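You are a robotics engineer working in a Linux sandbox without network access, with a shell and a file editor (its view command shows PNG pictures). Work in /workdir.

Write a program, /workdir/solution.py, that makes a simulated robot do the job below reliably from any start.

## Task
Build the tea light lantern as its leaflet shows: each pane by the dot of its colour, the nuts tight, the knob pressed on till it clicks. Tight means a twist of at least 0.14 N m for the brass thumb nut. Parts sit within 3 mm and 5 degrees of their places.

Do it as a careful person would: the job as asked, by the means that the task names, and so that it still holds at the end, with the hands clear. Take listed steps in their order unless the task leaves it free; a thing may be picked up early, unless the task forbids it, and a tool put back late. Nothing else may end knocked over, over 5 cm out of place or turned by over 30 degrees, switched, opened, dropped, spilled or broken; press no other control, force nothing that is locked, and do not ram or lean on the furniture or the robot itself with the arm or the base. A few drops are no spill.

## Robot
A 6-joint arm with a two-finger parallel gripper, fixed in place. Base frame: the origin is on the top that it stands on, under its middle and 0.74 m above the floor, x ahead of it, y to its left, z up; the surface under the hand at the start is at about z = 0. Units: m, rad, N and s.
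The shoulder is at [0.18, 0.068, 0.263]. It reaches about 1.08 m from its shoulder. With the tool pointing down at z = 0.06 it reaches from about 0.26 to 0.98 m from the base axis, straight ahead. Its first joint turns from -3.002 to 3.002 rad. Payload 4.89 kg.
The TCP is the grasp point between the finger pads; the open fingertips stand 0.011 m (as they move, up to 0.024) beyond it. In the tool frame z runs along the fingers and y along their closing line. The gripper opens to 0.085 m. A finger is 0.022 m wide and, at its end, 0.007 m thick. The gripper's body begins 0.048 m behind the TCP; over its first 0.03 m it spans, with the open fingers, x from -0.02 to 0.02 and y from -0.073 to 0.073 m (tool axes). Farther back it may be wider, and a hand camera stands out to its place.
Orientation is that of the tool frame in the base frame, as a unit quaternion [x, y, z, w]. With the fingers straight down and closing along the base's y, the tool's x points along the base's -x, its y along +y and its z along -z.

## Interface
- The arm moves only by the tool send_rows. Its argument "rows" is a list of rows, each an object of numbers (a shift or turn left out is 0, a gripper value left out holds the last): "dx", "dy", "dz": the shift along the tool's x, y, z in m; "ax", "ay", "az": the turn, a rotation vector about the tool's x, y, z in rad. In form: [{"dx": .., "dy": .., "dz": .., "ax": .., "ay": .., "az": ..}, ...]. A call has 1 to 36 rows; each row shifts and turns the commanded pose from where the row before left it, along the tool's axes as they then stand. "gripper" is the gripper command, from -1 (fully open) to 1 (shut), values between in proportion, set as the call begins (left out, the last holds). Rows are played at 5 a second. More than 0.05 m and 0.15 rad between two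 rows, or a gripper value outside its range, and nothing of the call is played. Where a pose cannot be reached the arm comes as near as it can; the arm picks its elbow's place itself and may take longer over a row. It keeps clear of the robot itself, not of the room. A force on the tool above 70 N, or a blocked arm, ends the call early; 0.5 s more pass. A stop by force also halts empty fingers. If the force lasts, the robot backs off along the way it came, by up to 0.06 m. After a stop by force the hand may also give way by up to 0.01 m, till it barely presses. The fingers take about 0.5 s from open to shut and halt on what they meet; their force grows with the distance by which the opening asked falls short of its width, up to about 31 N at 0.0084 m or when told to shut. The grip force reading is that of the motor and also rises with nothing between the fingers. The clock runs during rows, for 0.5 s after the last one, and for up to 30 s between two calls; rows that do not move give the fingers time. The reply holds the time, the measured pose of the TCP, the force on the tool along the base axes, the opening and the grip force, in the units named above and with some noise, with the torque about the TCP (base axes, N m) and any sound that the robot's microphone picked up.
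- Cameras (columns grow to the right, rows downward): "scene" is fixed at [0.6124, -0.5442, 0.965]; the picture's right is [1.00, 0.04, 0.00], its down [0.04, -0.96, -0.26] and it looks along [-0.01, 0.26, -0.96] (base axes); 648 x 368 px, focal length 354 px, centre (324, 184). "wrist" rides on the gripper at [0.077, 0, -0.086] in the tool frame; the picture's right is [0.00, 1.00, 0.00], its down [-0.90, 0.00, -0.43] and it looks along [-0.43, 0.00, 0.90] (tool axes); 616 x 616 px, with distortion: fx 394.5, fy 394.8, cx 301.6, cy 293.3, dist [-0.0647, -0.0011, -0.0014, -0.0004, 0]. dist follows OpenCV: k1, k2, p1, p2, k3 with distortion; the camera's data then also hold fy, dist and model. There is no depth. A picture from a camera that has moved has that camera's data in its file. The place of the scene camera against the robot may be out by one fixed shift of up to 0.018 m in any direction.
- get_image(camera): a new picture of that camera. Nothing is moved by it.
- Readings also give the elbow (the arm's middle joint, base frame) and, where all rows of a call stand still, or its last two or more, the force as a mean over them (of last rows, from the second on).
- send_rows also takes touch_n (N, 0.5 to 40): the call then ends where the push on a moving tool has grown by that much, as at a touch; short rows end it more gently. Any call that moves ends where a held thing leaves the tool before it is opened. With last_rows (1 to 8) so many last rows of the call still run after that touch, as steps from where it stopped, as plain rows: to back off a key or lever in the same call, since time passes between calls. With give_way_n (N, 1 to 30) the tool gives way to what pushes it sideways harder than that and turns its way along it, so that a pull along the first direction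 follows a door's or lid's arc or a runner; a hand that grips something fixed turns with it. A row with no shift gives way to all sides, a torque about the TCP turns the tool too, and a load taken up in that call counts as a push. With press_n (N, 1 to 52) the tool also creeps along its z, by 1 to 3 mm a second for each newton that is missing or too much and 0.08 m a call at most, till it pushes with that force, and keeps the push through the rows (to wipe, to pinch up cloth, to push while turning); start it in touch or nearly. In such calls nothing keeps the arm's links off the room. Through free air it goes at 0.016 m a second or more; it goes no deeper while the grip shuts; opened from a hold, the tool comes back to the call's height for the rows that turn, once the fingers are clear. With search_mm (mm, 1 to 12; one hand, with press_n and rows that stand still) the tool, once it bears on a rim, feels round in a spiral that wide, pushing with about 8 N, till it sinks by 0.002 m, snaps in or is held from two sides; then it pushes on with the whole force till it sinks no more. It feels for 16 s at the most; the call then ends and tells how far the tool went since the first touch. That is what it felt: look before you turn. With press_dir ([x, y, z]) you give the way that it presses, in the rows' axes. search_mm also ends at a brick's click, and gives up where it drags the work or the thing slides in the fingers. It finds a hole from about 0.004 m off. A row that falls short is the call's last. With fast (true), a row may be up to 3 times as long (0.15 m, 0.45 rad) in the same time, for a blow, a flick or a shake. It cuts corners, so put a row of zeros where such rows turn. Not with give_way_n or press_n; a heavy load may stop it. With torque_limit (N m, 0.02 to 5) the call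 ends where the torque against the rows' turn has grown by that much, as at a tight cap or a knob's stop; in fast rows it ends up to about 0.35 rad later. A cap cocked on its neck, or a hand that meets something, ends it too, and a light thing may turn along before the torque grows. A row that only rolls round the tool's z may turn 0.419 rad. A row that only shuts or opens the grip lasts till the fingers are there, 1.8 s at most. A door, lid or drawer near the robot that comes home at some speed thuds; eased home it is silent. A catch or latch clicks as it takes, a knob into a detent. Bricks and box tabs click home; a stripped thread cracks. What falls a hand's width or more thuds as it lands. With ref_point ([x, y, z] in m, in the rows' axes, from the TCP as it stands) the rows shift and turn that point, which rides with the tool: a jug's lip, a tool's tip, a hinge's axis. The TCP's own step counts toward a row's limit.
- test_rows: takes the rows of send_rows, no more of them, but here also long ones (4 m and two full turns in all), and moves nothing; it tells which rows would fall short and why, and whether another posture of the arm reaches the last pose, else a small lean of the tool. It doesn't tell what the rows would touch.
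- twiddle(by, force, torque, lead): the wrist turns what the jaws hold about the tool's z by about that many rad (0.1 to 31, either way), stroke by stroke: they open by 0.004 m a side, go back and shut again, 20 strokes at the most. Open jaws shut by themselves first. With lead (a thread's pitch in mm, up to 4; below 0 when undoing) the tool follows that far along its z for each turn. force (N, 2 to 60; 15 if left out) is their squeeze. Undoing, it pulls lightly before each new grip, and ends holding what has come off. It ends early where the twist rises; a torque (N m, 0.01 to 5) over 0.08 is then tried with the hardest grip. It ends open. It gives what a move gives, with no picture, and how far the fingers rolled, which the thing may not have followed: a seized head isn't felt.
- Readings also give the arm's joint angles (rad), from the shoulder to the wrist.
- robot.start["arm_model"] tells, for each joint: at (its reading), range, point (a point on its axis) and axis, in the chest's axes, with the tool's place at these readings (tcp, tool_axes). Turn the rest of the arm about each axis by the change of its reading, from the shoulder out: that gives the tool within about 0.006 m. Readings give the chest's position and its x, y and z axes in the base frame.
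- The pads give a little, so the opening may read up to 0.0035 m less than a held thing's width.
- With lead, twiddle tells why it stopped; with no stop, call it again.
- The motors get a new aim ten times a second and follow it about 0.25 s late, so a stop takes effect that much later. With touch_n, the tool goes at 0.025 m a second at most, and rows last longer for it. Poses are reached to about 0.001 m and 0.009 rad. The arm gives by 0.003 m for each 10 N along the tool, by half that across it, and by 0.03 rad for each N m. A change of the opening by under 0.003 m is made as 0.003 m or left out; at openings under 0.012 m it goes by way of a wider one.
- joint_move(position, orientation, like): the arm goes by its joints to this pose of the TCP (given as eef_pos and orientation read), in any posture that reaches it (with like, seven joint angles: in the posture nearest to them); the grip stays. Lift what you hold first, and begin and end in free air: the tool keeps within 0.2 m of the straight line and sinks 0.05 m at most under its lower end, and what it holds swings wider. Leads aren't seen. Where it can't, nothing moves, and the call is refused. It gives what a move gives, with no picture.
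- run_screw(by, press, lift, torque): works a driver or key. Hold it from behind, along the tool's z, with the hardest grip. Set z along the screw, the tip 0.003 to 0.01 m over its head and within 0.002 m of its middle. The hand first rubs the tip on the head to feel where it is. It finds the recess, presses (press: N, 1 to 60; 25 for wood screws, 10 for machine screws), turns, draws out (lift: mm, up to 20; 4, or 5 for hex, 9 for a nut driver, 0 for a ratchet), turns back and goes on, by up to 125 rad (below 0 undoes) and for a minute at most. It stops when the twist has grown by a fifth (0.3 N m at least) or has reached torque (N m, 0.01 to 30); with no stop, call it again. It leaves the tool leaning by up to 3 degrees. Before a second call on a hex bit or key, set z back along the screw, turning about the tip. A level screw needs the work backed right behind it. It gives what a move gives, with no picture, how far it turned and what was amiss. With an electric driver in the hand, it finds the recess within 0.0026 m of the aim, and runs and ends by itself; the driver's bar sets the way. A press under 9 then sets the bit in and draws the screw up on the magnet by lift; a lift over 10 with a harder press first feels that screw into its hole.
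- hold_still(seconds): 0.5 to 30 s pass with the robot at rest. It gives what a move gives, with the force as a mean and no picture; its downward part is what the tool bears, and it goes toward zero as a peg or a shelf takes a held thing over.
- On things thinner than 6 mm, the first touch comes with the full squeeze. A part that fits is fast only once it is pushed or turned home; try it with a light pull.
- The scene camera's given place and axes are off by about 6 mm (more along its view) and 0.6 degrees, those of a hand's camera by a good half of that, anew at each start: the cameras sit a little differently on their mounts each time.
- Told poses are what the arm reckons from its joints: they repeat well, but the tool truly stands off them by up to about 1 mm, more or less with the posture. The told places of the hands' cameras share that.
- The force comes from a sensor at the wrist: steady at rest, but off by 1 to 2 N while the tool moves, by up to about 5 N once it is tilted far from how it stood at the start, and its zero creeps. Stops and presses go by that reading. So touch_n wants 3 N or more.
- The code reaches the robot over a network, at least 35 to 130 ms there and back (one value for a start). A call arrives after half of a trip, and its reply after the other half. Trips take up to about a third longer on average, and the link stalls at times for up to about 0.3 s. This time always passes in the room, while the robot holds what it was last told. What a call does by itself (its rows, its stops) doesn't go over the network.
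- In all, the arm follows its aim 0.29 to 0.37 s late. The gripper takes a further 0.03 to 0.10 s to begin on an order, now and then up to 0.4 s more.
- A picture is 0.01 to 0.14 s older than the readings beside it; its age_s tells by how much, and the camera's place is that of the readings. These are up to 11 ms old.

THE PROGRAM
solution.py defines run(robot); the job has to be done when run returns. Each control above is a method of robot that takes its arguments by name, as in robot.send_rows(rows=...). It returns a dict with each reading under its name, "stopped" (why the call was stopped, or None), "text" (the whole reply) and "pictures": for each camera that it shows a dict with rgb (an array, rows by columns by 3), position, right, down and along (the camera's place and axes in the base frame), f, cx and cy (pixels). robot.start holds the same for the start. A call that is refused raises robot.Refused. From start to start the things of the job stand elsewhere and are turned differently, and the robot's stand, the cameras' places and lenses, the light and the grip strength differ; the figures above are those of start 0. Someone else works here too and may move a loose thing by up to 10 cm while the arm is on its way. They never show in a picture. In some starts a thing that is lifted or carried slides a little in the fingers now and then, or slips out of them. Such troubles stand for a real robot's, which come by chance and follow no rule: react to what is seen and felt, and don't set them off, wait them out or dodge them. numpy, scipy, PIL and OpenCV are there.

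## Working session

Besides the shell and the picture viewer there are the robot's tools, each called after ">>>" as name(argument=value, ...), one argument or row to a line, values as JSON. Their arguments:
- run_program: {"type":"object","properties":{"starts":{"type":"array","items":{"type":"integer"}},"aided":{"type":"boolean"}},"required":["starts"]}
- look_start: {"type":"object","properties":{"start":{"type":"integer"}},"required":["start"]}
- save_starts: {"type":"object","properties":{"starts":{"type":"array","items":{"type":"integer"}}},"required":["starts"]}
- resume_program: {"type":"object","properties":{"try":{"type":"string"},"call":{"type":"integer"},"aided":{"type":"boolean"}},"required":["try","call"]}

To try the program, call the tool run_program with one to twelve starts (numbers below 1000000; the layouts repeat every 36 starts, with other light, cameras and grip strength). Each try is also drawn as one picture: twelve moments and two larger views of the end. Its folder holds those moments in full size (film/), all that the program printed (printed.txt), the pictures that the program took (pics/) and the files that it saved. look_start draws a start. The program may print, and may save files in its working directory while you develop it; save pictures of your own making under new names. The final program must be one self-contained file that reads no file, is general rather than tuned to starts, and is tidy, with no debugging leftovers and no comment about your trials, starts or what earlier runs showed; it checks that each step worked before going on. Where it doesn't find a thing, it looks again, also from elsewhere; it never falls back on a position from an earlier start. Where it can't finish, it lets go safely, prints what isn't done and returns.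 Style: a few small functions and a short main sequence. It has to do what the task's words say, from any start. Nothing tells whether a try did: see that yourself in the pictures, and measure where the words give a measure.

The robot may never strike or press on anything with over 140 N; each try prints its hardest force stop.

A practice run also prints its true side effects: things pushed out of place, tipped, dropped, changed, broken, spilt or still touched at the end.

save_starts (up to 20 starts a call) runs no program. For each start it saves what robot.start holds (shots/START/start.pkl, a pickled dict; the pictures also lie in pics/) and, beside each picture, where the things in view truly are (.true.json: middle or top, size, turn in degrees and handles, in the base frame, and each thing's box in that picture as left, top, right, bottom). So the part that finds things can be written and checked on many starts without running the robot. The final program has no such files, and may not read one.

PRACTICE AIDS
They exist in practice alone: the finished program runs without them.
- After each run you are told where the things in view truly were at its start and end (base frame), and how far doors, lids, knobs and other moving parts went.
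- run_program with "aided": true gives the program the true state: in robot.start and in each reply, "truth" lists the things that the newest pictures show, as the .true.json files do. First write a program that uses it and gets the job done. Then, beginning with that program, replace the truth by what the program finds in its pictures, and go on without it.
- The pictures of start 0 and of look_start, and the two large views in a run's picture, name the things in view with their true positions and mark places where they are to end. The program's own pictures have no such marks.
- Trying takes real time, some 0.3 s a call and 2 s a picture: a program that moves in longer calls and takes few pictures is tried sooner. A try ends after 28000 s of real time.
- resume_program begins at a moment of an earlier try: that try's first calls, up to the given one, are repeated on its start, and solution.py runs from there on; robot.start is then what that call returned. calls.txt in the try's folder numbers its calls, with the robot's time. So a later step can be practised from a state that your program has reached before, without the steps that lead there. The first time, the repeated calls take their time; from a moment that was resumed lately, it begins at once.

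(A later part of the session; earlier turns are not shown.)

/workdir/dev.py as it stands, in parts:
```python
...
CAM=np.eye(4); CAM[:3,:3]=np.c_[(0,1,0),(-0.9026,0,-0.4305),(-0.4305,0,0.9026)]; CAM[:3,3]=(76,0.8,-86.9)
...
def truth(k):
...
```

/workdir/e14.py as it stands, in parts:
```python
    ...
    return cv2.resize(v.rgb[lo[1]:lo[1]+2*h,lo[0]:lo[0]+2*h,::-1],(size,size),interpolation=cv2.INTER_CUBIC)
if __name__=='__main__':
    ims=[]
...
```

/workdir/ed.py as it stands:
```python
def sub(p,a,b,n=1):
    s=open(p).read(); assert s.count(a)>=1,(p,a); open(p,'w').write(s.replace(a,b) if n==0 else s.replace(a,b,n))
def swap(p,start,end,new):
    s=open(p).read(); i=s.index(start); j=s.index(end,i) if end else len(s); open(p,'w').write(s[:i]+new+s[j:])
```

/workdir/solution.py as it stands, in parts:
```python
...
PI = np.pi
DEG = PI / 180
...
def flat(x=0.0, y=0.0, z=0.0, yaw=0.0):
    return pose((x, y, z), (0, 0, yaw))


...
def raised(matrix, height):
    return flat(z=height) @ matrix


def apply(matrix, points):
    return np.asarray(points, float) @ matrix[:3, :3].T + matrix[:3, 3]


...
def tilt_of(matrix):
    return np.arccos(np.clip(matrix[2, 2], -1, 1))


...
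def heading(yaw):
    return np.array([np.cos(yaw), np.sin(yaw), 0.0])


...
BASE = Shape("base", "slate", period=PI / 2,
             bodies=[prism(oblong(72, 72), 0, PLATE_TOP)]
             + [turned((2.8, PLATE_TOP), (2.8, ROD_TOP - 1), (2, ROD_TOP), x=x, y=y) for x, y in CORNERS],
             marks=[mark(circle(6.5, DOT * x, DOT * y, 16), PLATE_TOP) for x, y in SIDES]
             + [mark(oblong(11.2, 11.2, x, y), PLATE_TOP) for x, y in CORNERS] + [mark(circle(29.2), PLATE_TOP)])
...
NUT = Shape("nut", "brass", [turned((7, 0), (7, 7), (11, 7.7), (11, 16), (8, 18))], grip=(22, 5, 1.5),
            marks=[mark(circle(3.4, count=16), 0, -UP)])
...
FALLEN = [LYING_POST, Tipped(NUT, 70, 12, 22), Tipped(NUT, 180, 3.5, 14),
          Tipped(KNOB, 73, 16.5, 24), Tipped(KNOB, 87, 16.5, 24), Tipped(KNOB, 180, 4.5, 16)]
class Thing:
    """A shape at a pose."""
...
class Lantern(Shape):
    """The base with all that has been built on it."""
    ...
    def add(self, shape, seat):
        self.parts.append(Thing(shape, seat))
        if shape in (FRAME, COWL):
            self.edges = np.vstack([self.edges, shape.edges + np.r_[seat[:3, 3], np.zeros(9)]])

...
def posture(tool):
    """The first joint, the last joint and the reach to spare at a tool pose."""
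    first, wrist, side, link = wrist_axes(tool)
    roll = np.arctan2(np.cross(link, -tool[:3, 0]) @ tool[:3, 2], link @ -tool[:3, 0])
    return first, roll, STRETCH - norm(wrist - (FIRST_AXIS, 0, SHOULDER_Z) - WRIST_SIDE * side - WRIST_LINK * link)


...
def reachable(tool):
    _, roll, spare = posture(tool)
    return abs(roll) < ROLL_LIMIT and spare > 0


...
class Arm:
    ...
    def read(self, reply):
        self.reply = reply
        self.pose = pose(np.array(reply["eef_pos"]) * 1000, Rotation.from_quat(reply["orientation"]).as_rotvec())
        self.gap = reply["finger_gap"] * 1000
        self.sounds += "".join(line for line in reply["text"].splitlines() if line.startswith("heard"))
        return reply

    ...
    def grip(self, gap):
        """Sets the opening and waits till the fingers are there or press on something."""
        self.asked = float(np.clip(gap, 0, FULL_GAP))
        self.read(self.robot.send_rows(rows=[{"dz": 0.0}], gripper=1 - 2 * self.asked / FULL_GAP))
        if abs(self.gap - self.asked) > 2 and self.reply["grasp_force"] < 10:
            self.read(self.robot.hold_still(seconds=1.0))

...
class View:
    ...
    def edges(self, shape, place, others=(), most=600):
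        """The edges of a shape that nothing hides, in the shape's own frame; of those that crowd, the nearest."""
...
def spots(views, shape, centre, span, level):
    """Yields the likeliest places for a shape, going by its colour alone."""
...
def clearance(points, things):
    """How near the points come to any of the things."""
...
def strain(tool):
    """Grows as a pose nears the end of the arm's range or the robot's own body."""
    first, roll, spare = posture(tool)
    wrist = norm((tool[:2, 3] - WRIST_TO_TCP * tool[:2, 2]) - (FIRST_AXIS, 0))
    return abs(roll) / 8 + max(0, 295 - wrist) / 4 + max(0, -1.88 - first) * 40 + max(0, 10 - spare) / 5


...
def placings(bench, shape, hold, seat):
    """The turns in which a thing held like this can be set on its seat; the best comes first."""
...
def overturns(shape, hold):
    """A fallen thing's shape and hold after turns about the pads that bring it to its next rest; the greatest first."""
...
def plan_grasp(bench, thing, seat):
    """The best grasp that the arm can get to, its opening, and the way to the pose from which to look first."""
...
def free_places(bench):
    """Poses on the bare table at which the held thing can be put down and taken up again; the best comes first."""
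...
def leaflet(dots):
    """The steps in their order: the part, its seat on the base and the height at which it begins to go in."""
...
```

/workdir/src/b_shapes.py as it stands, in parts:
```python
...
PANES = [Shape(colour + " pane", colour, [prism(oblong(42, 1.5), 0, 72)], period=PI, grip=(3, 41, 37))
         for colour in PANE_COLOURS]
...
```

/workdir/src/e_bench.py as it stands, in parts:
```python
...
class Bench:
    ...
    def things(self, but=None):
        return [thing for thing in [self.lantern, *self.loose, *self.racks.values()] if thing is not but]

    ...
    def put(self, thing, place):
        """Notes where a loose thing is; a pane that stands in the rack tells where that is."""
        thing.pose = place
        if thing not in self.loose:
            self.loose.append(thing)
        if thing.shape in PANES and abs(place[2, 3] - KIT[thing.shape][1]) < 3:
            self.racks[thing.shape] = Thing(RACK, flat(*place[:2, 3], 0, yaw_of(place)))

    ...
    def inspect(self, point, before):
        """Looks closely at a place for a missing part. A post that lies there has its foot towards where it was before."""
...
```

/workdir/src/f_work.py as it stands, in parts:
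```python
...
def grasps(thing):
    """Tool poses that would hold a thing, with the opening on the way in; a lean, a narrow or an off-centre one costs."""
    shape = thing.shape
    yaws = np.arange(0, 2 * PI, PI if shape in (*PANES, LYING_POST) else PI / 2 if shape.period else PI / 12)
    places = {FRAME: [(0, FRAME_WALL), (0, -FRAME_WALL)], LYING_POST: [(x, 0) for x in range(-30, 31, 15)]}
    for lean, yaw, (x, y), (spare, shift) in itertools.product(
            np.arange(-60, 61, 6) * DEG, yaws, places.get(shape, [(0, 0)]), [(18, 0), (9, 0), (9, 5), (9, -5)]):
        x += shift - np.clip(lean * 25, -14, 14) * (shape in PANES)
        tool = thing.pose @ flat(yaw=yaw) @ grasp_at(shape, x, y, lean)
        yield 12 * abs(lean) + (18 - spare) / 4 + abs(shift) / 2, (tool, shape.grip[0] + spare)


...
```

>>> run_program(
  starts=[0,7,8,22],
  aided=true,
)

```text
start 0: the program crashed; ended at 3 s after 3 calls; force stops 0; side effects: none; picture: runs/022_start0/film.png
truly, at the start (base frame, m): slate lantern base middle [0.609, -0.309, 0.056], turned 137.0 degrees; cork coaster middle [0.335, -0.056, 0.007], turned 75.0 degrees; tea light holder middle [0.534, -0.153, 0.007], turned 152.0 degrees; white tea light middle [0.633, -0.145, 0.014], turned -136.0 degrees; grooved post middle [0.375, -0.122, 0.039], turned 179.0 degrees; grooved post middle [0.37, -0.192, 0.039], turned -74.0 degrees; grooved post middle [0.342, -0.241, 0.039], turned -51.0 degrees; grooved post middle [0.427, -0.25, 0.039], turned -60.0 degrees; red pane middle [0.805, -0.458, 0.042], turned -35.0 degrees; yellow pane middle [0.758, -0.527, 0.042], turned -35.0 degrees; green pane middle [0.828, -0.425, 0.042], turned -35.0 degrees; blue pane middle [0.781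, -0.494, 0.042], turned -35.0 degrees; top frame middle [0.504, -0.021, 0.017], turned -54.0 degrees; copper vent cowl middle [0.415, -0.372, 0.025], turned -25.0 degrees; brass thumb nut middle [0.539, -0.484, 0.009], turned 177.0 degrees; brass thumb nut middle [0.58, -0.45, 0.009], turned -155.0 degrees
truly, at the end (base frame, m): slate lantern base middle [0.609, -0.309, 0.056], turned 137.0 degrees; cork coaster middle [0.335, -0.056, 0.007], turned 75.0 degrees; tea light holder middle [0.534, -0.153, 0.007], turned 152.0 degrees; white tea light middle [0.633, -0.145, 0.014], turned -136.0 degrees; grooved post middle [0.375, -0.122, 0.039], turned 179.0 degrees; grooved post middle [0.37, -0.192, 0.039], turned -74.0 degrees; grooved post middle [0.342, -0.241, 0.039], turned -51.0 degrees; grooved post middle [0.427, -0.25, 0.039], turned -60.0 degrees; red pane middle [0.805, -0.458, 0.042], turned -35.0 degrees; yellow pane middle [0.758, -0.527, 0.042], turned -35.0 degrees; green pane middle [0.828, -0.425, 0.042], turned -35.0 degrees; blue pane middle [0.781, -0.494, 0.042], turned -35.0 degrees; top frame middle [0.504, -0.021, 0.017], turned -54.0 degrees; copper vent cowl middle [0.415, -0.372, 0.025], turned -25.0 degrees; brass thumb nut middle [0.539, -0.484, 0.009], turned 177.0 degrees; brass thumb nut middle [0.58, -0.45, 0.009], turned -155.0 degrees
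Traceback (most recent call last):
  File "solution.py", line 1639, in run
    get_bearings(bench)
    ~~~~~~~~~~~~^^^^^^^
  File "solution.py", line 1442, in get_bearings
    bench.lantern.pose = bench.find_base(guess)
                         ~~~~~~~~~~~~~~~^^^^^^^
  File "solution.py", line 859, in find_base
    for spot in spots([view], BASE, heading(yaw) * 650, 500, 0, 2):
                ~~~~~^^^^^^^^^^^^^^^^^^^^^^^^^^^^^^^^^^^^^^^^^^^^^
TypeError: spots() takes 5 positional arguments but 6 were given

start 7: the program crashed; ended at 3 s after 3 calls; force stops 0; side effects: none; picture: runs/022_start7/film.png
truly, at the start (base frame, m): slate lantern base middle [0.667, -0.357, 0.056], turned -53.0 degrees; cork coaster middle [0.374, -0.38, 0.007], turned 46.0 degrees; tea light holder middle [0.473, -0.426, 0.007], turned -161.0 degrees; white tea light middle [0.677, -0.151, 0.014], turned 157.0 degrees; grooved post middle [0.552, -0.267, 0.039], turned 173.0 degrees; grooved post middle [0.489, -0.012, 0.039], turned -32.0 degrees; grooved post middle [0.535, -0.184, 0.039], turned -148.0 degrees; grooved post middle [0.402, -0.174, 0.039], turned -140.0 degrees; red pane middle [0.97, -0.463, 0.042], turned -43.0 degrees; yellow pane middle [0.913, -0.524, 0.042], turned -43.0 degrees; green pane middle [0.998, -0.434, 0.042], turned -43.0 degrees; blue pane middle [0.94, -0.495, 0.042], turned -43.0 degrees; top frame middle [0.578, -0.091, 0.017], turned -45.0 degrees; copper vent cowl middle [0.761, -0.238, 0.025], turned -45.0 degrees; brass thumb nut middle [0.771, -0.512, 0.009], turned 30.0 degrees; brass thumb nut middle [0.775, -0.443, 0.009], turned -60.0 degrees
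truly, at the end (base frame, m): slate lantern base middle [0.667, -0.357, 0.056], turned -53.0 degrees; cork coaster middle [0.374, -0.38, 0.007], turned 46.0 degrees; tea light holder middle [0.473, -0.426, 0.007], turned -161.0 degrees; white tea light middle [0.677, -0.151, 0.014], turned 157.0 degrees; grooved post middle [0.552, -0.267, 0.039], turned 173.0 degrees; grooved post middle [0.489, -0.012, 0.039], turned -32.0 degrees; grooved post middle [0.535, -0.184, 0.039], turned -148.0 degrees; grooved post middle [0.402, -0.174, 0.039], turned -140.0 degrees; red pane middle [0.97, -0.463, 0.042], turned -43.0 degrees; yellow pane middle [0.913, -0.524, 0.042], turned -43.0 degrees; green pane middle [0.998, -0.434, 0.042], turned -43.0 degrees; blue pane middle [0.94, -0.495, 0.042], turned -43.0 degrees; top frame middle [0.578, -0.091, 0.017], turned -45.0 degrees; copper vent cowl middle [0.761, -0.238, 0.025], turned -45.0 degrees; brass thumb nut middle [0.771, -0.512, 0.009], turned 30.0 degrees; brass thumb nut middle [0.775, -0.443, 0.009], turned -60.0 degrees
Traceback (most recent call last):
  File "solution.py", line 1639, in run
    get_bearings(bench)
    ~~~~~~~~~~~~^^^^^^^
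  File "solution.py", line 1442, in get_bearings
    bench.lantern.pose = bench.find_base(guess)
                         ~~~~~~~~~~~~~~~^^^^^^^
  File "solution.py", line 859, in find_base
    for spot in spots([view], BASE, heading(yaw) * 650, 500, 0, 2):
                ~~~~~^^^^^^^^^^^^^^^^^^^^^^^^^^^^^^^^^^^^^^^^^^^^^
TypeError: spots() takes 5 positional arguments but 6 were given

start 8: the program crashed; ended at 3 s after 3 calls; force stops 0; side effects: none; picture: runs/022_start8/film.png
truly, at the start (base frame, m): slate lantern base middle [0.629, -0.255, 0.056], turned -45.0 degrees; cork coaster middle [0.377, -0.299, 0.007], turned -100.0 degrees; tea light holder middle [0.583, -0.439, 0.007], turned -97.0 degrees; white tea light middle [0.618, -0.065, 0.014], turned -121.0 degrees; grooved post middle [0.561, -0.126, 0.039], turned -30.0 degrees; grooved post middle [0.524, -0.099, 0.039], turned 99.0 degrees; grooved post middle [0.468, -0.061, 0.039], turned -103.0 degrees; grooved post middle [0.403, -0.162, 0.039], turned 153.0 degrees; red pane middle [0.85, -0.418, 0.042], turned -51.0 degrees; yellow pane middle [0.785, -0.47, 0.042], turned -51.0 degrees; green pane middle [0.882, -0.393, 0.042], turned -51.0 degrees; blue pane middle [0.816, -0.445, 0.042], turned -51.0 degrees; top frame middle [0.525, 0.037, 0.017], turned -50.0 degrees; copper vent cowl middle [0.715, -0.148, 0.025], turned -38.0 degrees; brass thumb nut middle [0.687, -0.414, 0.009], turned 131.0 degrees; brass thumb nut middle [0.732, -0.371, 0.009], turned 102.0 degrees
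truly, at the end (base frame, m): slate lantern base middle [0.629, -0.255, 0.056], turned -45.0 degrees; cork coaster middle [0.377, -0.299, 0.007], turned -100.0 degrees; tea light holder middle [0.583, -0.439, 0.007], turned -97.0 degrees; white tea light middle [0.618, -0.065, 0.014], turned -121.0 degrees; grooved post middle [0.561, -0.126, 0.039], turned -30.0 degrees; grooved post middle [0.524, -0.099, 0.039], turned 99.0 degrees; grooved post middle [0.468, -0.061, 0.039], turned -103.0 degrees; grooved post middle [0.403, -0.162, 0.039], turned 153.0 degrees; red pane middle [0.85, -0.418, 0.042], turned -51.0 degrees; yellow pane middle [0.785, -0.47, 0.042], turned -51.0 degrees; green pane middle [0.882, -0.393, 0.042], turned -51.0 degrees; blue pane middle [0.816, -0.445, 0.042], turned -51.0 degrees; top frame middle [0.525, 0.037, 0.017], turned -50.0 degrees; copper vent cowl middle [0.715, -0.148, 0.025], turned -38.0 degrees; brass thumb nut middle [0.692, -0.536, 0.009], turned 59.0 degrees; brass thumb nut middle [0.687, -0.414, 0.009], turned 131.0 degrees
Traceback (most recent call last):
  File "solution.py", line 1639, in run
    get_bearings(bench)
    ~~~~~~~~~~~~^^^^^^^
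  File "solution.py", line 1442, in get_bearings
    bench.lantern.pose = bench.find_base(guess)
                         ~~~~~~~~~~~~~~~^^^^^^^
  File "solution.py", line 859, in find_base
    for spot in spots([view], BASE, heading(yaw) * 650, 500, 0, 2):
                ~~~~~^^^^^^^^^^^^^^^^^^^^^^^^^^^^^^^^^^^^^^^^^^^^^
TypeError: spots() takes 5 positional arguments but 6 were given

start 22: the program crashed; ended at 3 s after 3 calls; force stops 0; side effects: none; picture: runs/022_start22/film.png
truly, at the start (base frame, m): slate lantern base middle [0.634, -0.297, 0.056], turned 43.0 degrees; cork coaster middle [0.461, -0.31, 0.007], turned 65.0 degrees; tea light holder middle [0.275, -0.075, 0.007], turned 139.0 degrees; white tea light middle [0.571, -0.14, 0.014], turned 64.0 degrees; grooved post middle [0.374, -0.207, 0.039], turned 28.0 degrees; grooved post middle [0.55, -0.23, 0.039], turned 4.0 degrees; grooved post middle [0.456, -0.077, 0.039], turned 75.0 degrees; grooved post middle [0.423, -0.23, 0.039], turned 178.0 degrees; red pane middle [0.84, -0.424, 0.042], turned -43.0 degrees; yellow pane middle [0.783, -0.486, 0.042], turned -43.0 degrees; green pane middle [0.867, -0.395, 0.042], turned -43.0 degrees; blue pane middle [0.811, -0.457, 0.042], turned -43.0 degrees; top frame middle [0.553, 0.009, 0.017], turned -53.0 degrees; copper vent cowl middle [0.736, -0.186, 0.025], turned 129.0 degrees; brass thumb nut middle [0.499, -0.443, 0.009], turned 3.0 degrees; brass thumb nut middle [0.67, -0.417, 0.009], turned -43.0 degrees
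truly, at the end (base frame, m): slate lantern base middle [0.634, -0.297, 0.056], turned 43.0 degrees; cork coaster middle [0.461, -0.31, 0.007], turned 65.0 degrees; tea light holder middle [0.275, -0.075, 0.007], turned 139.0 degrees; white tea light middle [0.571, -0.14, 0.014], turned 64.0 degrees; grooved post middle [0.374, -0.207, 0.039], turned 28.0 degrees; grooved post middle [0.55, -0.23, 0.039], turned 4.0 degrees; grooved post middle [0.456, -0.077, 0.039], turned 75.0 degrees; grooved post middle [0.423, -0.23, 0.039], turned 178.0 degrees; red pane middle [0.84, -0.424, 0.042], turned -43.0 degrees; yellow pane middle [0.783, -0.486, 0.042], turned -43.0 degrees; green pane middle [0.867, -0.395, 0.042], turned -43.0 degrees; blue pane middle [0.811, -0.457, 0.042], turned -43.0 degrees; top frame middle [0.553, 0.009, 0.017], turned -53.0 degrees; copper vent cowl middle [0.736, -0.186, 0.025], turned 129.0 degrees; brass thumb nut middle [0.499, -0.443, 0.009], turned 3.0 degrees; brass thumb nut middle [0.67, -0.417, 0.009], turned -43.0 degrees
Traceback (most recent call last):
  File "solution.py", line 1639, in run
    get_bearings(bench)
    ~~~~~~~~~~~~^^^^^^^
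  File "solution.py", line 1442, in get_bearings
    bench.lantern.pose = bench.find_base(guess)
                         ~~~~~~~~~~~~~~~^^^^^^^
  File "solution.py", line 859, in find_base
    for spot in spots([view], BASE, heading(yaw) * 650, 500, 0, 2):
                ~~~~~^^^^^^^^^^^^^^^^^^^^^^^^^^^^^^^^^^^^^^^^^^^^^
TypeError: spots() takes 5 positional arguments but 6 were given
```

```bash
cd /workdir && python - <<'E'
from ed import *
sub('src/e_bench.py',"for spot in spots([view], BASE, heading(yaw) * 650, 500, 0, 2):","for spot in itertools.islice(spots([view], BASE, heading(yaw) * 650, 500, 0), 2):")
E
cat > lint.py <<'E'
import ast,inspect,builtins,sys,symtable
src=open('/workdir/solution.py').read(); g={'__name__':'x'}; exec(compile(src,'s','exec'),g); tree=ast.parse(src)
meth={}
for c in g.values():
    if inspect.isclass(c) and c.__module__=='x':
        for n,f in vars(c).items():
            if inspect.isfunction(f): meth.setdefault(n,[]).append(f)
def ok(f,n,extra):
    try: inspect.signature(f).bind(*[0]*(len(n.args)+extra),**{k.arg:0 for k in n.keywords if k.arg}); return True
    except TypeError: return False
for n in ast.walk(tree):
    if isinstance(n,ast.Call) and not any(isinstance(a,ast.Starred) for a in n.args):
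        if isinstance(n.func,ast.Name) and getattr(g.get(n.func.id),'__module__','')=='x' and n.func.id!='Trouble' and not ok(g[n.func.id],n,0): print('args',n.lineno,n.func.id)
        if isinstance(n.func,ast.Attribute) and n.func.attr in meth and n.func.attr!='__init__' and not any(ok(f,n,1) for f in meth[n.func.attr]) and n.func.attr not in('add','read'): print('args',n.lineno,n.func.attr)
stored={n.attr for n in ast.walk(tree) if isinstance(n,ast.Attribute) and isinstance(n.ctx,ast.Store)}
for n in ast.walk(tree):
    if isinstance(n,ast.Attribute) and isinstance(n.value,ast.Name) and n.value.id in('bench','self','arm','thing','shape','view') and n.attr not in stored and n.attr not in meth: print('attr',n.lineno,n.attr)
def walk(t):
    for s in t.get_symbols():
        if s.is_global() and s.is_referenced() and s.get_name() not in g and not hasattr(builtins,s.get_name()): print('undefined',t.get_name(),s.get_name())
    for c in t.get_children(): walk(c)
walk(symtable.symtable(src,'s','exec'))
used={n.id for n in ast.walk(tree) if isinstance(n,ast.Name) and isinstance(n.ctx,ast.Load)}|{n.attr for n in ast.walk(tree) if isinstance(n,ast.Attribute)}
print('unused',[k for k in list(g)+list(meth) if k not in used and not k.startswith('_') and k!='run'])
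E
cat > build.sh <<'E'
#!/bin/bash
cd /workdir; cat src/*.py devhooks.py > solution.py; for a in "$@"; do if [ -f "$a" ]; then cat "$a" >> solution.py; else echo "$a" >> solution.py; fi; done; python lint.py
E
./build.sh x_drop2.py 'DEV_PARTS=["nut","post","nut","knob"]'
cat > e6.py <<'E'
from dev import *
import dev
dev.note=lambda *a:None
dev.doubt=lambda p,v:0
dev.colour_share=lambda v,c,p:(np.ones(p.shape[:-1]),1)
class FA:
    pose=flat(500,-300,200)
    def can_pass(s,*w): return all(reachable(t) and strain(t)<2.5 for t in w)
class FB(Bench):
    def __init__(s,T):
        s.arm=FA(); s.overview=[]; s.held=None; s.racks={}; s.bumps=[]; s.seat=CAM; s.loose=[]
        s.lantern=Thing(Lantern(),[t for t in T if t.shape is BASE][0].pose)
        for t in T:
            if t.shape is not BASE: s.put(t,t.pose)
    def route(s,g): return [g] if s.arm.can_pass(g) else None
def layout(k):
    U=[]
    for t in truth(k):
        if not any(u.shape is t.shape and norm(u.pose[:3,3]-t.pose[:3,3])<5 for u in U): U.append(t)
    return U
if __name__=='__main__':
  for k in eval(sys.argv[1]):
    U=layout(k)
    if not any(t.shape is BASE for t in U): print(k,'no base'); continue
    b=FB(U); out=[]; t0=time.time()
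    for shape,seat,entry in leaflet(dict(red=0,yellow=1,green=2,blue=3)):
        c=[t for t in b.loose if t.shape is shape]
        if c:
            th=min(c,key=lambda thing: abs(norm(thing.pose[:2, 3]) - 600))
            try:
                tool,op,way=plan_grasp(b,th,seat); P=placings(b,shape,inv(tool)@th.pose,seat); lean=(PI-tilt_of(tool))/DEG
                if lean>1 or not P or op<shape.grip[0]+10: out.append('%s%.0f%s%s'%(shape.name[:4],lean,'!' if not P else '','n'*(op<shape.grip[0]+10)))
            except Trouble as e: out.append('XX '+shape.name+str(th.pose[:2,3]))
            b.loose.remove(th)
        b.lantern.shape.add(shape,raised(seat,-6) if shape is NUT else seat)
    print(k,len(U),' '.join(out),'%.0fs'%(time.time()-t0),flush=True)
E
cat > e16.py <<'E'
from e6 import *
rng=np.random.default_rng(1)
for k in (0,7):
  for shape in FALLEN:
    b=FB(layout(k)); 
    while True:
        p=flat(*(b.lantern.pose[:2,3]+rng.uniform(-220,220,2)),0,rng.uniform(0,7))
        if clearance(apply(p,shape.edges[:,:3]),b.things())>0: break
    th=Thing(shape,p); b.put(th,p); t0=time.time()
    try: tool,op,way=plan_grasp(b,th,flat())
    except Trouble as e: print(e); continue
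    t1=time.time(); hold=inv(tool)@p; b.held=th; O=list(overturns(shape,hold))
    th.shape,b.hold=O[0] if O else (shape,hold); P=free_places(b)
    print(k,shape.name,shape.tilt,p[:2,3],'pick lean %.0f'%(180-tilt_of(tool)/DEG),'hold',hold[:3,3],op,'-> tilt',th.shape.tilt,'lean %.0f'%(180-tilt_of(b.hold)/DEG),len(P),P and (P[0][:2,3],np.array(posture(P[0]@inv(b.hold)))),'%.0f %.0fs'%(t1-t0,time.time()-t1),flush=True)
E
python e16.py; (python e6.py "range(0,36,2)" > v/p0.txt & python e6.py "range(1,36,2)" > v/p1.txt; wait); sort -n v/p0.txt v/p1.txt
```

```text
undefined top x
undefined top y
undefined top colour
undefined top pane
undefined top s
undefined top self
undefined top part
unused ['DEV_RESUME']
0 post 90 [ 614.2 -110.8] pick lean 48 hold [12.88  0.   52.77] 38 -> tilt 0 lean 42 12 (array([ 485.54, -416.95]), array([ -1.13,  -0.32, 487.06])) 2 2s
0 nut 70 [ 753.19 -348.95] pick lean 36 hold [ 4.68  0.   30.44] 40 -> tilt 0 lean 34 12 (array([ 330.85, -361.43]), array([ -1.59,   1.6 , 557.79])) 1 4s
0 nut 180 [ 401.13 -197.45] pick lean 42 hold [-6.69  0.   31.43] 32 -> tilt 95 lean 43 12 (array([ 320.13, -447.23]), array([ -1.5 ,  -0.42, 547.57])) 6 3s
0 knob 73 [ 478.52 -413.58] pick lean 30 hold [-3.96 -0.   30.86] 42 -> tilt 0 lean 43 12 (array([ 320.13, -447.23]), array([ -1.5 ,  -0.42, 549.34])) 1 3s
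0 knob 87 [ 812.13 -210.09] pick lean 36 hold [-4.68  0.   30.44] 42 -> tilt 5 lean 46 12 (array([ 320.13, -447.23]), array([ -1.51,  -0.41, 551.02])) 1 3s
0 knob 180 [ 510.83 -458.31] pick lean 42 hold [-11.17  -0.    36.41] 34 -> tilt 95 lean 43 12 (array([ 320.13, -447.23]), array([ -1.5 ,  -0.42, 547.99])) 7 2s
7 post 90 [ 674.07 -526.02] pick lean 48 hold [-17.23   0.    19.33] 38 -> tilt 0 lean 42 12 (array([ 450.35, -315.72]), array([ -1.14,  -0.41, 571.82])) 3 3s
7 nut 70 [ 788.74 -307.28] pick lean 24 hold [-2.96  0.   30.64] 40 -> tilt 0 lean 46 12 (array([ 259.49, -379.82]), array([ -1.15,   0.45, 573.58])) 1 4s
7 nut 180 [ 464.42 -344.42] pick lean 42 hold [ 6.69 -0.   31.43] 32 -> tilt 90 lean 48 12 (array([ 461.23, -526.56]), array([ -0.9 ,  -0.64, 101.13])) 7 5s
7 knob 73 [ 474.43 -294.82] pick lean 12 hold [-1.65  0.   31.75] 42 -> tilt 15 lean 46 12 (array([ 259.49, -379.82]), array([ -1.15,   0.45, 576.62])) 1 4s
7 knob 87 [ 707.89 -462.56] pick lean 18 hold [ 2.3   0.   31.08] 42 -> tilt 15 lean 54 12 (array([ 336.66, -267.51]), array([ -1.81,   1.01, 628.74])) 1 4s
7 knob 180 [ 512.09 -216.36] pick lean 48 hold [-12.41   0.    35.17] 34 -> tilt 90 lean 42 12 (array([ 259.49, -379.82]), array([ -1.18,   0.45, 580.18])) 6 3s
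0 16 coas6 3s
1 16 coas12 4s
2 16 hold54!n post6 post6 17s
3 16 post6 nut6! 5s
4 16 hold36! post6 14s
5 16 post6 nut6! 5s
6 16 red 24! yell24! gree30! blue24! 3s
7 16 red 30! yell24! gree30! blue24! 3s
8 16 gree6 3s
9 16 red 18n yell12 gree24! blue18n 3s
10 16  3s
11 16 red 24! yell24! gree30! blue24! nut6! nut6! 4s
12 16 coas6 3s
13 16 gree6 nut18! nut12! 9s
14 16 coas12 yell6 4s
15 16 red 30! yell18n gree36! blue24! 3s
16 16 red 12 yell6 gree12 blue12 3s
17 16 post12 3s
18 16  3s
19 16  3s
20 16  3s
21 16  3s
22 16 hold12n nut6! 15s
23 16 post6 3s
24 16 red 18n yell18n gree18n blue18n 3s
25 16 cowl12 3s
26 16 red 6 yell6 gree12 blue6 3s
27 16 red 18n yell18n gree24! blue18n nut6! 3s
28 16 red 6 yell6 gree6 blue6 nut6! 4s
29 16 red 6 yell6 gree12 blue6 3s
30 16 red 6 yell6 gree12 blue6 nut12! 5s
31 16  3s
32 16 post18 2s
33 16 red 36! yell30! gree42! blue30! nut6! 3s
34 16 red 24! yell18n gree24! blue18n 3s
35 16 red 6 yell6 gree6 blue6 nut12! nut6! cowl12 7s
```

```bash
cd /workdir && python - <<'E'
from ed import *
swap('src/f_work.py',"    for lean, yaw, (x, y), (spare, shift) in itertools.product(","        x += shift",'''    tight = 18 if shape in PANES else 9
    for lean, yaw, (x, y), (spare, shift) in itertools.product(
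            np.arange(-60, 61, 6) * DEG, yaws, places.get(shape, [(0, 0)]), {(18, 0), (tight, 0), (tight, 5), (tight, -5)}):
''')
sub('lint.py',"if s.is_global() and","if t.get_name()!='top' and s.is_global() and")
E
./build.sh x_drop2.py 'DEV_PARTS=["nut","post","nut","knob"]'
```

```text
unused ['DEV_RESUME']
```

>>> run_program(
  starts=[0,7,22],
  aided=true,
)

```text
start 0: the program ran to its end; ended at 1294 s after 804 calls; force stops 9, the hardest at 112 N; side effects: ln knob on the floor; picture: runs/023_start0/film.png
truly, at the start (base frame, m): slate lantern base middle [0.609, -0.309, 0.056], turned 137.0 degrees; cork coaster middle [0.335, -0.056, 0.007], turned 75.0 degrees; tea light holder middle [0.534, -0.153, 0.007], turned 152.0 degrees; white tea light middle [0.633, -0.145, 0.014], turned -136.0 degrees; grooved post middle [0.375, -0.122, 0.039], turned 179.0 degrees; grooved post middle [0.37, -0.192, 0.039], turned -74.0 degrees; grooved post middle [0.342, -0.241, 0.039], turned -51.0 degrees; grooved post middle [0.427, -0.25, 0.039], turned -60.0 degrees; red pane middle [0.805, -0.458, 0.042], turned -35.0 degrees; yellow pane middle [0.758, -0.527, 0.042], turned -35.0 degrees; green pane middle [0.828, -0.425, 0.042], turned -35.0 degrees; blue pane middle [0.781, -0.494, 0.042], turned -35.0 degrees; top frame middle [0.504, -0.021, 0.017], turned -54.0 degrees; copper vent cowl middle [0.415, -0.372, 0.025], turned -25.0 degrees; brass thumb nut middle [0.539, -0.484, 0.009], turned 177.0 degrees; brass thumb nut middle [0.58, -0.45, 0.009], turned -155.0 degrees
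truly, at the end (base frame, m):

start 7: the program ran to its end; ended at 1401 s after 869 calls; force stops 10, the hardest at 86 N; side effects: none; picture: runs/023_start7/film.png
truly, at the start (base frame, m): slate lantern base middle [0.667, -0.357, 0.056], turned -53.0 degrees; cork coaster middle [0.374, -0.38, 0.007], turned 46.0 degrees; tea light holder middle [0.473, -0.426, 0.007], turned -161.0 degrees; white tea light middle [0.677, -0.151, 0.014], turned 157.0 degrees; grooved post middle [0.552, -0.267, 0.039], turned 173.0 degrees; grooved post middle [0.489, -0.012, 0.039], turned -32.0 degrees; grooved post middle [0.535, -0.184, 0.039], turned -148.0 degrees; grooved post middle [0.402, -0.174, 0.039], turned -140.0 degrees; red pane middle [0.97, -0.463, 0.042], turned -43.0 degrees; yellow pane middle [0.913, -0.524, 0.042], turned -43.0 degrees; green pane middle [0.998, -0.434, 0.042], turned -43.0 degrees; blue pane middle [0.94, -0.495, 0.042], turned -43.0 degrees; top frame middle [0.578, -0.091, 0.017], turned -45.0 degrees; copper vent cowl middle [0.761, -0.238, 0.025], turned -45.0 degrees; brass thumb nut middle [0.771, -0.512, 0.009], turned 30.0 degrees; brass thumb nut middle [0.775, -0.443, 0.009], turned -60.0 degrees
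truly, at the end (base frame, m):

start 22: the program ran to its end; ended at 857 s after 553 calls; force stops 0; side effects: none; picture: runs/023_start22/film.png
truly, at the start (base frame, m): slate lantern base middle [0.634, -0.297, 0.056], turned 43.0 degrees; cork coaster middle [0.461, -0.31, 0.007], turned 65.0 degrees; tea light holder middle [0.275, -0.075, 0.007], turned 139.0 degrees; white tea light middle [0.571, -0.14, 0.014], turned 64.0 degrees; grooved post middle [0.374, -0.207, 0.039], turned 28.0 degrees; grooved post middle [0.55, -0.23, 0.039], turned 4.0 degrees; grooved post middle [0.456, -0.077, 0.039], turned 75.0 degrees; grooved post middle [0.423, -0.23, 0.039], turned 178.0 degrees; red pane middle [0.84, -0.424, 0.042], turned -43.0 degrees; yellow pane middle [0.783, -0.486, 0.042], turned -43.0 degrees; green pane middle [0.867, -0.395, 0.042], turned -43.0 degrees; blue pane middle [0.811, -0.457, 0.042], turned -43.0 degrees; top frame middle [0.553, 0.009, 0.017], turned -53.0 degrees; copper vent cowl middle [0.736, -0.186, 0.025], turned 129.0 degrees; brass thumb nut middle [0.499, -0.443, 0.009], turned 3.0 degrees; brass thumb nut middle [0.67, -0.417, 0.009], turned -43.0 degrees
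truly, at the end (base frame, m): slate lantern base middle [0.634, -0.297, 0.056], turned 43.0 degrees; cork coaster middle [0.461, -0.31, 0.007], turned 65.0 degrees; tea light holder middle [0.275, -0.075, 0.007], turned 139.0 degrees; white tea light middle [0.571, -0.14, 0.014], turned 64.0 degrees; grooved post middle [0.374, -0.207, 0.039], turned 28.0 degrees; grooved post middle [0.55, -0.23, 0.039], turned 4.0 degrees; grooved post middle [0.456, -0.077, 0.039], turned 75.0 degrees; grooved post middle [0.357, -0.33, 0.01], turned -100.0 degrees; red pane middle [0.84, -0.424, 0.042], turned -43.0 degrees; yellow pane middle [0.783, -0.486, 0.042], turned -43.0 degrees; green pane middle [0.867, -0.395, 0.042], turned -43.0 degrees; blue pane middle [0.811, -0.457, 0.042], turned -43.0 degrees; top frame middle [0.553, 0.009, 0.017], turned -53.0 degrees; copper vent cowl middle [0.736, -0.186, 0.025], turned 129.0 degrees; brass thumb nut middle [0.499, -0.443, 0.009], turned 3.0 degrees; brass thumb nut middle [0.67, -0.417, 0.009], turned -43.0 degrees
```

```bash
cd /workdir; for k in 0 7 22; do echo "== $k"; grep -E "DROPPED|RESULT|TROUBLE|SLIP|accept|grasp |touch down|closed|stop .*(70|force above|blocked|too)" runs/023_start$k/log.txt | awk '$1>50' | cut -c1-150 | head -48; done
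```

```text
== 0
  62   closed 22 17.00 21.80 17.70
  69 DROPPED nut
  93 accept nut 180 [523.4 -499.5 0.00] 0.00 0.70
  93 grasp nut 180 [532.3 -514.9 26.1] posture [-1.03 0.01 14.1] lean 48.00 way 3 opening 32 hold x -7.43
 117 TROUBLE nut the nut has gone from its place
 139 accept nut 180 [523.3 -499.4 0.00] 0.00 0.67
 139 grasp nut 180 [532.2 -514.8 26.1] posture [-1.03 0.01 14.2] lean 48.00 way 3 opening 32 hold x -7.43
 166 TROUBLE nut the nut has gone from its place
 188 accept nut 180 [523.4 -499.3 0.00] 0.00 0.67
 188 grasp nut 180 [528.0 -516.6 26.1] posture [-1.09 0.15 29.4] lean 48.00 way 3 opening 32 hold x -7.43
 211 TROUBLE nut the nut has gone from its place
 233 accept nut 180 [523.4 -499.3 0.00] 0.00 0.65
 233 grasp nut 180 [528.0 -516.5 26.1] posture [-1.09 0.15 29.4] lean 48.00 way 3 opening 32 hold x -7.43
 259 TROUBLE nut the nut has gone from its place
 259 RESULT failed nut
 259 grasp post 0 [341.2 -240.0 74.0] posture [-1.08 1.35 561.8] lean 0.00 way 3 opening 38 hold x 0.00
 274   closed 20 15.00 19.90 18.10
 283 DROPPED post
 307 accept post 90 [339.6 -302.8 0.00] -51.21 0.83
 307 grasp post 90 [364.5 -333.8 27.9] posture [-1.09 -0.18 369.4] lean 24.00 way 3 opening 38 hold x 24.98
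 330   closed 20 15.00 19.90 18.00
 332 touch down post 1 [481.2 -466.2 0.00] lean 65.13
 350     stop [463.9 -466.0 78.7] gap 19.90 stopped in row 9: the force on the tool changed by as much as was asked; the commanded pose now lies on th
 366 accept post 0 [480.4 -465.6 0.00] -179.58 0.70
 366 grasp post 0 [480.4 -465.6 74.0] posture [-1.05 0.51 296.4] lean 0.00 way 3 opening 38 hold x -0.00
 388   closed 20 15.00 19.90 18.30
 390 RESULT ok post 0 cpu 98.37
 390 touch down post 0 [481.2 -466.2 0.00] lean 0.06
 403     stop [481.6 -466.1 74.6] gap 19.90 stopped in row 10: the force on the tool changed by as much as was asked; the commanded pose now lies on t
 408 grasp nut 0 [657.1 -446.9 29.0] posture [-0.82 1.53 178.3] lean 0.00 way 3 opening 40 hold x 0.00
 422   closed 22 17.00 21.80 17.90
 430 DROPPED nut
 454 accept nut 180 [551.5 -535.0 0.00] 0.00 0.69
 454 grasp nut 180 [546.8 -552.2 26.1] posture [-1.18 0.47 48.5] lean 48.00 way 3 opening 32 hold x -7.43
 480 TROUBLE nut the nut has gone from its place
 503 accept nut 180 [551.5 -535.2 0.00] 0.00 0.69
 503 grasp nut 180 [546.8 -552.4 26.1] posture [-1.18 0.47 48.3] lean 48.00 way 3 opening 32 hold x -7.43
 528 TROUBLE nut the nut has gone from its place
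 550 accept nut 180 [523.4 -499.4 0.00] 0.00 0.67
 550 grasp nut 180 [532.4 -514.8 26.1] posture [-1.03 0.01 14.1] lean 48.00 way 3 opening 32 hold x -7.43
 574 TROUBLE nut the nut has gone from its place
 597 accept nut 180 [523.6 -499.3 0.00] 0.00 0.69
 597 grasp nut 180 [532.5 -514.7 26.1] posture [-1.03 0.01 14.1] lean 48.00 way 3 opening 32 hold x -7.43
 620 TROUBLE nut the nut has gone from its place
 620 RESULT failed nut
 620 grasp knob 0 [682.0 -190.4 32.0] posture [-0.50 0.02 275.3] lean 0.00 way 3 opening 42 hold x 0.00
 635   closed 24 19.00 23.80 18.10
 643 DROPPED knob
== 7
  60   closed 22 17.00 21.60 17.50
  67 DROPPED nut
  90 accept nut 180 [563.4 -525.1 0.00] 0.00 0.68
  90 grasp nut 180 [563.4 -542.9 26.1] posture [-1.12 0.32 12.2] lean 48.00 way 3 opening 32 hold x -7.43
 112 TROUBLE nut the nut has gone from its place
 133 accept nut 180 [563.4 -525.1 0.00] 0.00 0.67
 133 grasp nut 180 [563.4 -542.9 26.1] posture [-1.12 0.32 12.3] lean 48.00 way 3 opening 32 hold x -7.43
 157 TROUBLE nut the nut has gone from its place
 192 accept nut 180 [563.4 -525.1 0.00] 0.00 0.67
 192 grasp nut 180 [563.4 -542.9 26.1] posture [-1.12 0.32 12.2] lean 48.00 way 3 opening 32 hold x -7.43
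 215 TROUBLE nut the nut has gone from its place
 236 accept nut 180 [563.4 -525.1 0.00] 0.00 0.68
 236 grasp nut 180 [563.4 -542.9 26.1] posture [-1.12 0.32 12.3] lean 48.00 way 3 opening 32 hold x -7.43
 259 TROUBLE nut the nut has gone from its place
 259 RESULT failed nut
 259 grasp post 0 [489.8 -12.0 74.0] posture [-0.34 0.21 499.0] lean 0.00 way 3 opening 38 hold x 0.00
 273   closed 20 15.00 20.00 17.20
 280 DROPPED post
 305 accept post 90 [476.9 -310.2 0.00] -77.60 0.72
 305 grasp post 90 [476.7 -309.3 27.4] posture [-1.00 0.29 275.5] lean 36.00 way 3 opening 38 hold x -16.82
 331   closed 20 15.00 20.00 17.60
 332 touch down post 3 [442.9 -272.5 0.00] lean 51.07
 350     stop [425.4 -277.3 40.2] gap 20.00 stopped in row 10: the force on the tool changed by as much as was asked; the commanded pose now lies on t
 366 accept post 0 [440.6 -273.6 0.00] -76.99 0.73
 366 grasp post 0 [440.6 -273.6 74.0] posture [-0.91 0.43 458.8] lean 0.00 way 3 opening 38 hold x 0.00
 385   closed 20 15.00 20.00 18.20
 386 RESULT ok post 0 cpu 96.40
 386 touch down post 0 [442.9 -272.5 0.00] lean 0.15
 399     stop [442.1 -271.7 74.1] gap 20.00 stopped in row 9: the force on the tool changed by as much as was asked; the commanded pose now lies on th
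 403 grasp nut 0 [771.9 -512.8 29.0] posture [-0.78 0.01 44.9] lean 0.00 way 3 opening 40 hold x -0.00
 417   closed 22 17.00 21.20 18.20
 423 DROPPED nut
 445 accept nut 180 [672.2 -526.8 0.00] 0.00 0.67
 445 grasp nut 180 [656.7 -522.6 27.8] posture [-1.04 -0.63 247.4] lean 42.00 way 3 opening 32 hold x 6.69
 466   closed 14 9.00 20.90 26.20
 467 TROUBLE nut the fingers did not close on the nut as they should
 489 accept nut 180 [561.6 -525.4 0.00] 0.00 0.67
 489 grasp nut 180 [579.4 -525.4 26.1] posture [-0.80 -0.60 26.6] lean 48.00 way 3 opening 32 hold x -7.43
 511 TROUBLE nut the nut has gone from its place
 533 accept nut 180 [672.7 -526.8 0.00] 0.00 0.66
 533 grasp nut 180 [657.2 -522.7 27.8] posture [-1.04 -0.63 247.0] lean 42.00 way 3 opening 32 hold x 6.69
 553   closed 14 9.00 20.90 25.20
 554 TROUBLE nut the fingers did not close on the nut as they should
 576 accept nut 180 [561.8 -525.4 0.00] 0.00 0.68
 576 grasp nut 180 [579.6 -525.4 26.1] posture [-0.80 -0.60 26.4] lean 48.00 way 3 opening 32 hold x -7.43
 600 TROUBLE nut the nut has gone from its place
 600 RESULT failed nut
 600 grasp knob 0 [831.8 -268.3 32.0] posture [-0.50 -0.76 105.9] lean 0.00 way 3 opening 42 hold x 0.00
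== 22
  67   closed 22 17.00 21.30 18.80
  77 DROPPED nut
 100 accept nut 0 [628.6 -506.7 0.00] 0.00 0.68
 100 grasp nut 0 [628.6 -506.7 29.0] posture [-0.90 -0.12 162.2] lean 0.00 way 3 opening 40 hold x -0.00
 115   closed 22 17.00 21.30 18.50
 117 RESULT ok nut 0 cpu 19.19
 117 touch down nut 0 [615.5 -495.3 0.00] lean 0.10
 129     stop [615.3 -495.4 29.1] gap 21.30 stopped in row 10: the force on the tool changed by as much as was asked; the commanded pose now lies on t
 133 grasp post 0 [422.6 -230.6 74.0] posture [-0.88 -0.85 499.1] lean 0.00 way 3 opening 38 hold x 0.00
 147   closed 20 15.00 20.10 19.70
 155 DROPPED post
 179 accept post 90 [356.8 -328.9 0.00] -10.40 0.69
 179 grasp post 90 [402.1 -337.2 26.7] posture [-0.85 -0.53 287.3] lean 42.00 way 3 opening 38 hold x 16.37
 191 TROUBLE post the post has gone from its place
 214 accept post 90 [356.8 -329.2 0.00] -10.39 0.70
 214 grasp post 90 [402.1 -337.5 26.7] posture [-0.85 -0.53 287.0] lean 42.00 way 3 opening 38 hold x 16.37
 226 TROUBLE post the post has gone from its place
 248 accept post 90 [356.8 -328.9 0.00] -10.36 0.69
 248 grasp post 90 [402.1 -337.2 26.7] posture [-0.85 -0.53 287.3] lean 42.00 way 3 opening 38 hold x 16.37
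 261 TROUBLE post the post has gone from its place
 316 accept post 90 [356.9 -329.1 0.00] -10.38 0.69
 316 grasp post 90 [402.2 -337.4 26.7] posture [-0.85 -0.53 287.1] lean 42.00 way 3 opening 38 hold x 16.37
 329 TROUBLE post the post has gone from its place
 329 RESULT failed post
 329 grasp nut 0 [615.4 -495.5 29.0] posture [-0.91 0.03 179.8] lean 0.00 way 3 opening 40 hold x 0.00
 342   closed 22 17.00 21.90 18.70
 349 DROPPED nut
 372 accept nut 180 [611.9 -516.0 0.00] 0.00 0.67
 372 grasp nut 180 [603.8 -502.1 27.8] posture [-0.89 0.11 300.0] lean 42.00 way 3 opening 32 hold x 6.69
 397   closed 14 9.00 14.10 21.60
 399 touch down nut 90 [584.7 -531.3 0.00] lean 47.76
 418     stop [569.9 -532.1 31.6] gap 14.10 stopped in row 9: the force on the tool changed by as much as was asked; the commanded pose now lies on th
 432 accept nut 0 [589.7 -533.2 0.00] 0.00 0.44
 432 grasp nut 0 [589.7 -533.2 29.0] posture [-0.97 0.08 172.4] lean 0.00 way 3 opening 40 hold x 0.00
 438 TROUBLE nut the nut has gone from its place
 553 grasp nut 0 [849.9 -269.1 29.0] posture [-0.49 0.03 88.3] lean 0.00 way 3 opening 40 hold x 0.00
 569   closed 22 17.00 21.60 19.20
 571 RESULT ok nut 1 cpu 124.33
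 571 touch down nut 0 [568.7 -457.7 0.00] lean 0.27
 586     stop [568.4 -457.5 28.8] gap 21.60 stopped in row 9: the force on the tool changed by as much as was asked; the commanded pose now lies on th
 589 RESULT lost nut
 589 grasp knob 0 [811.5 -211.5 32.0] posture [-0.45 -0.45 142.8] lean 0.00 way 3 opening 42 hold x 0.00
 603   closed 24 19.00 24.00 18.90
 611 DROPPED knob
 636 accept knob 180 [405.7 -368.1 0.00] 0.00 0.63
 636 grasp knob 180 [410.3 -385.3 32.8] posture [-1.15 0.11 207.0] lean 48.00 way 3 opening 34 hold x -12.41
 670   closed 16 11.00 19.50 25.40
 671 TROUBLE knob the fingers did not close on the knob as they should
```

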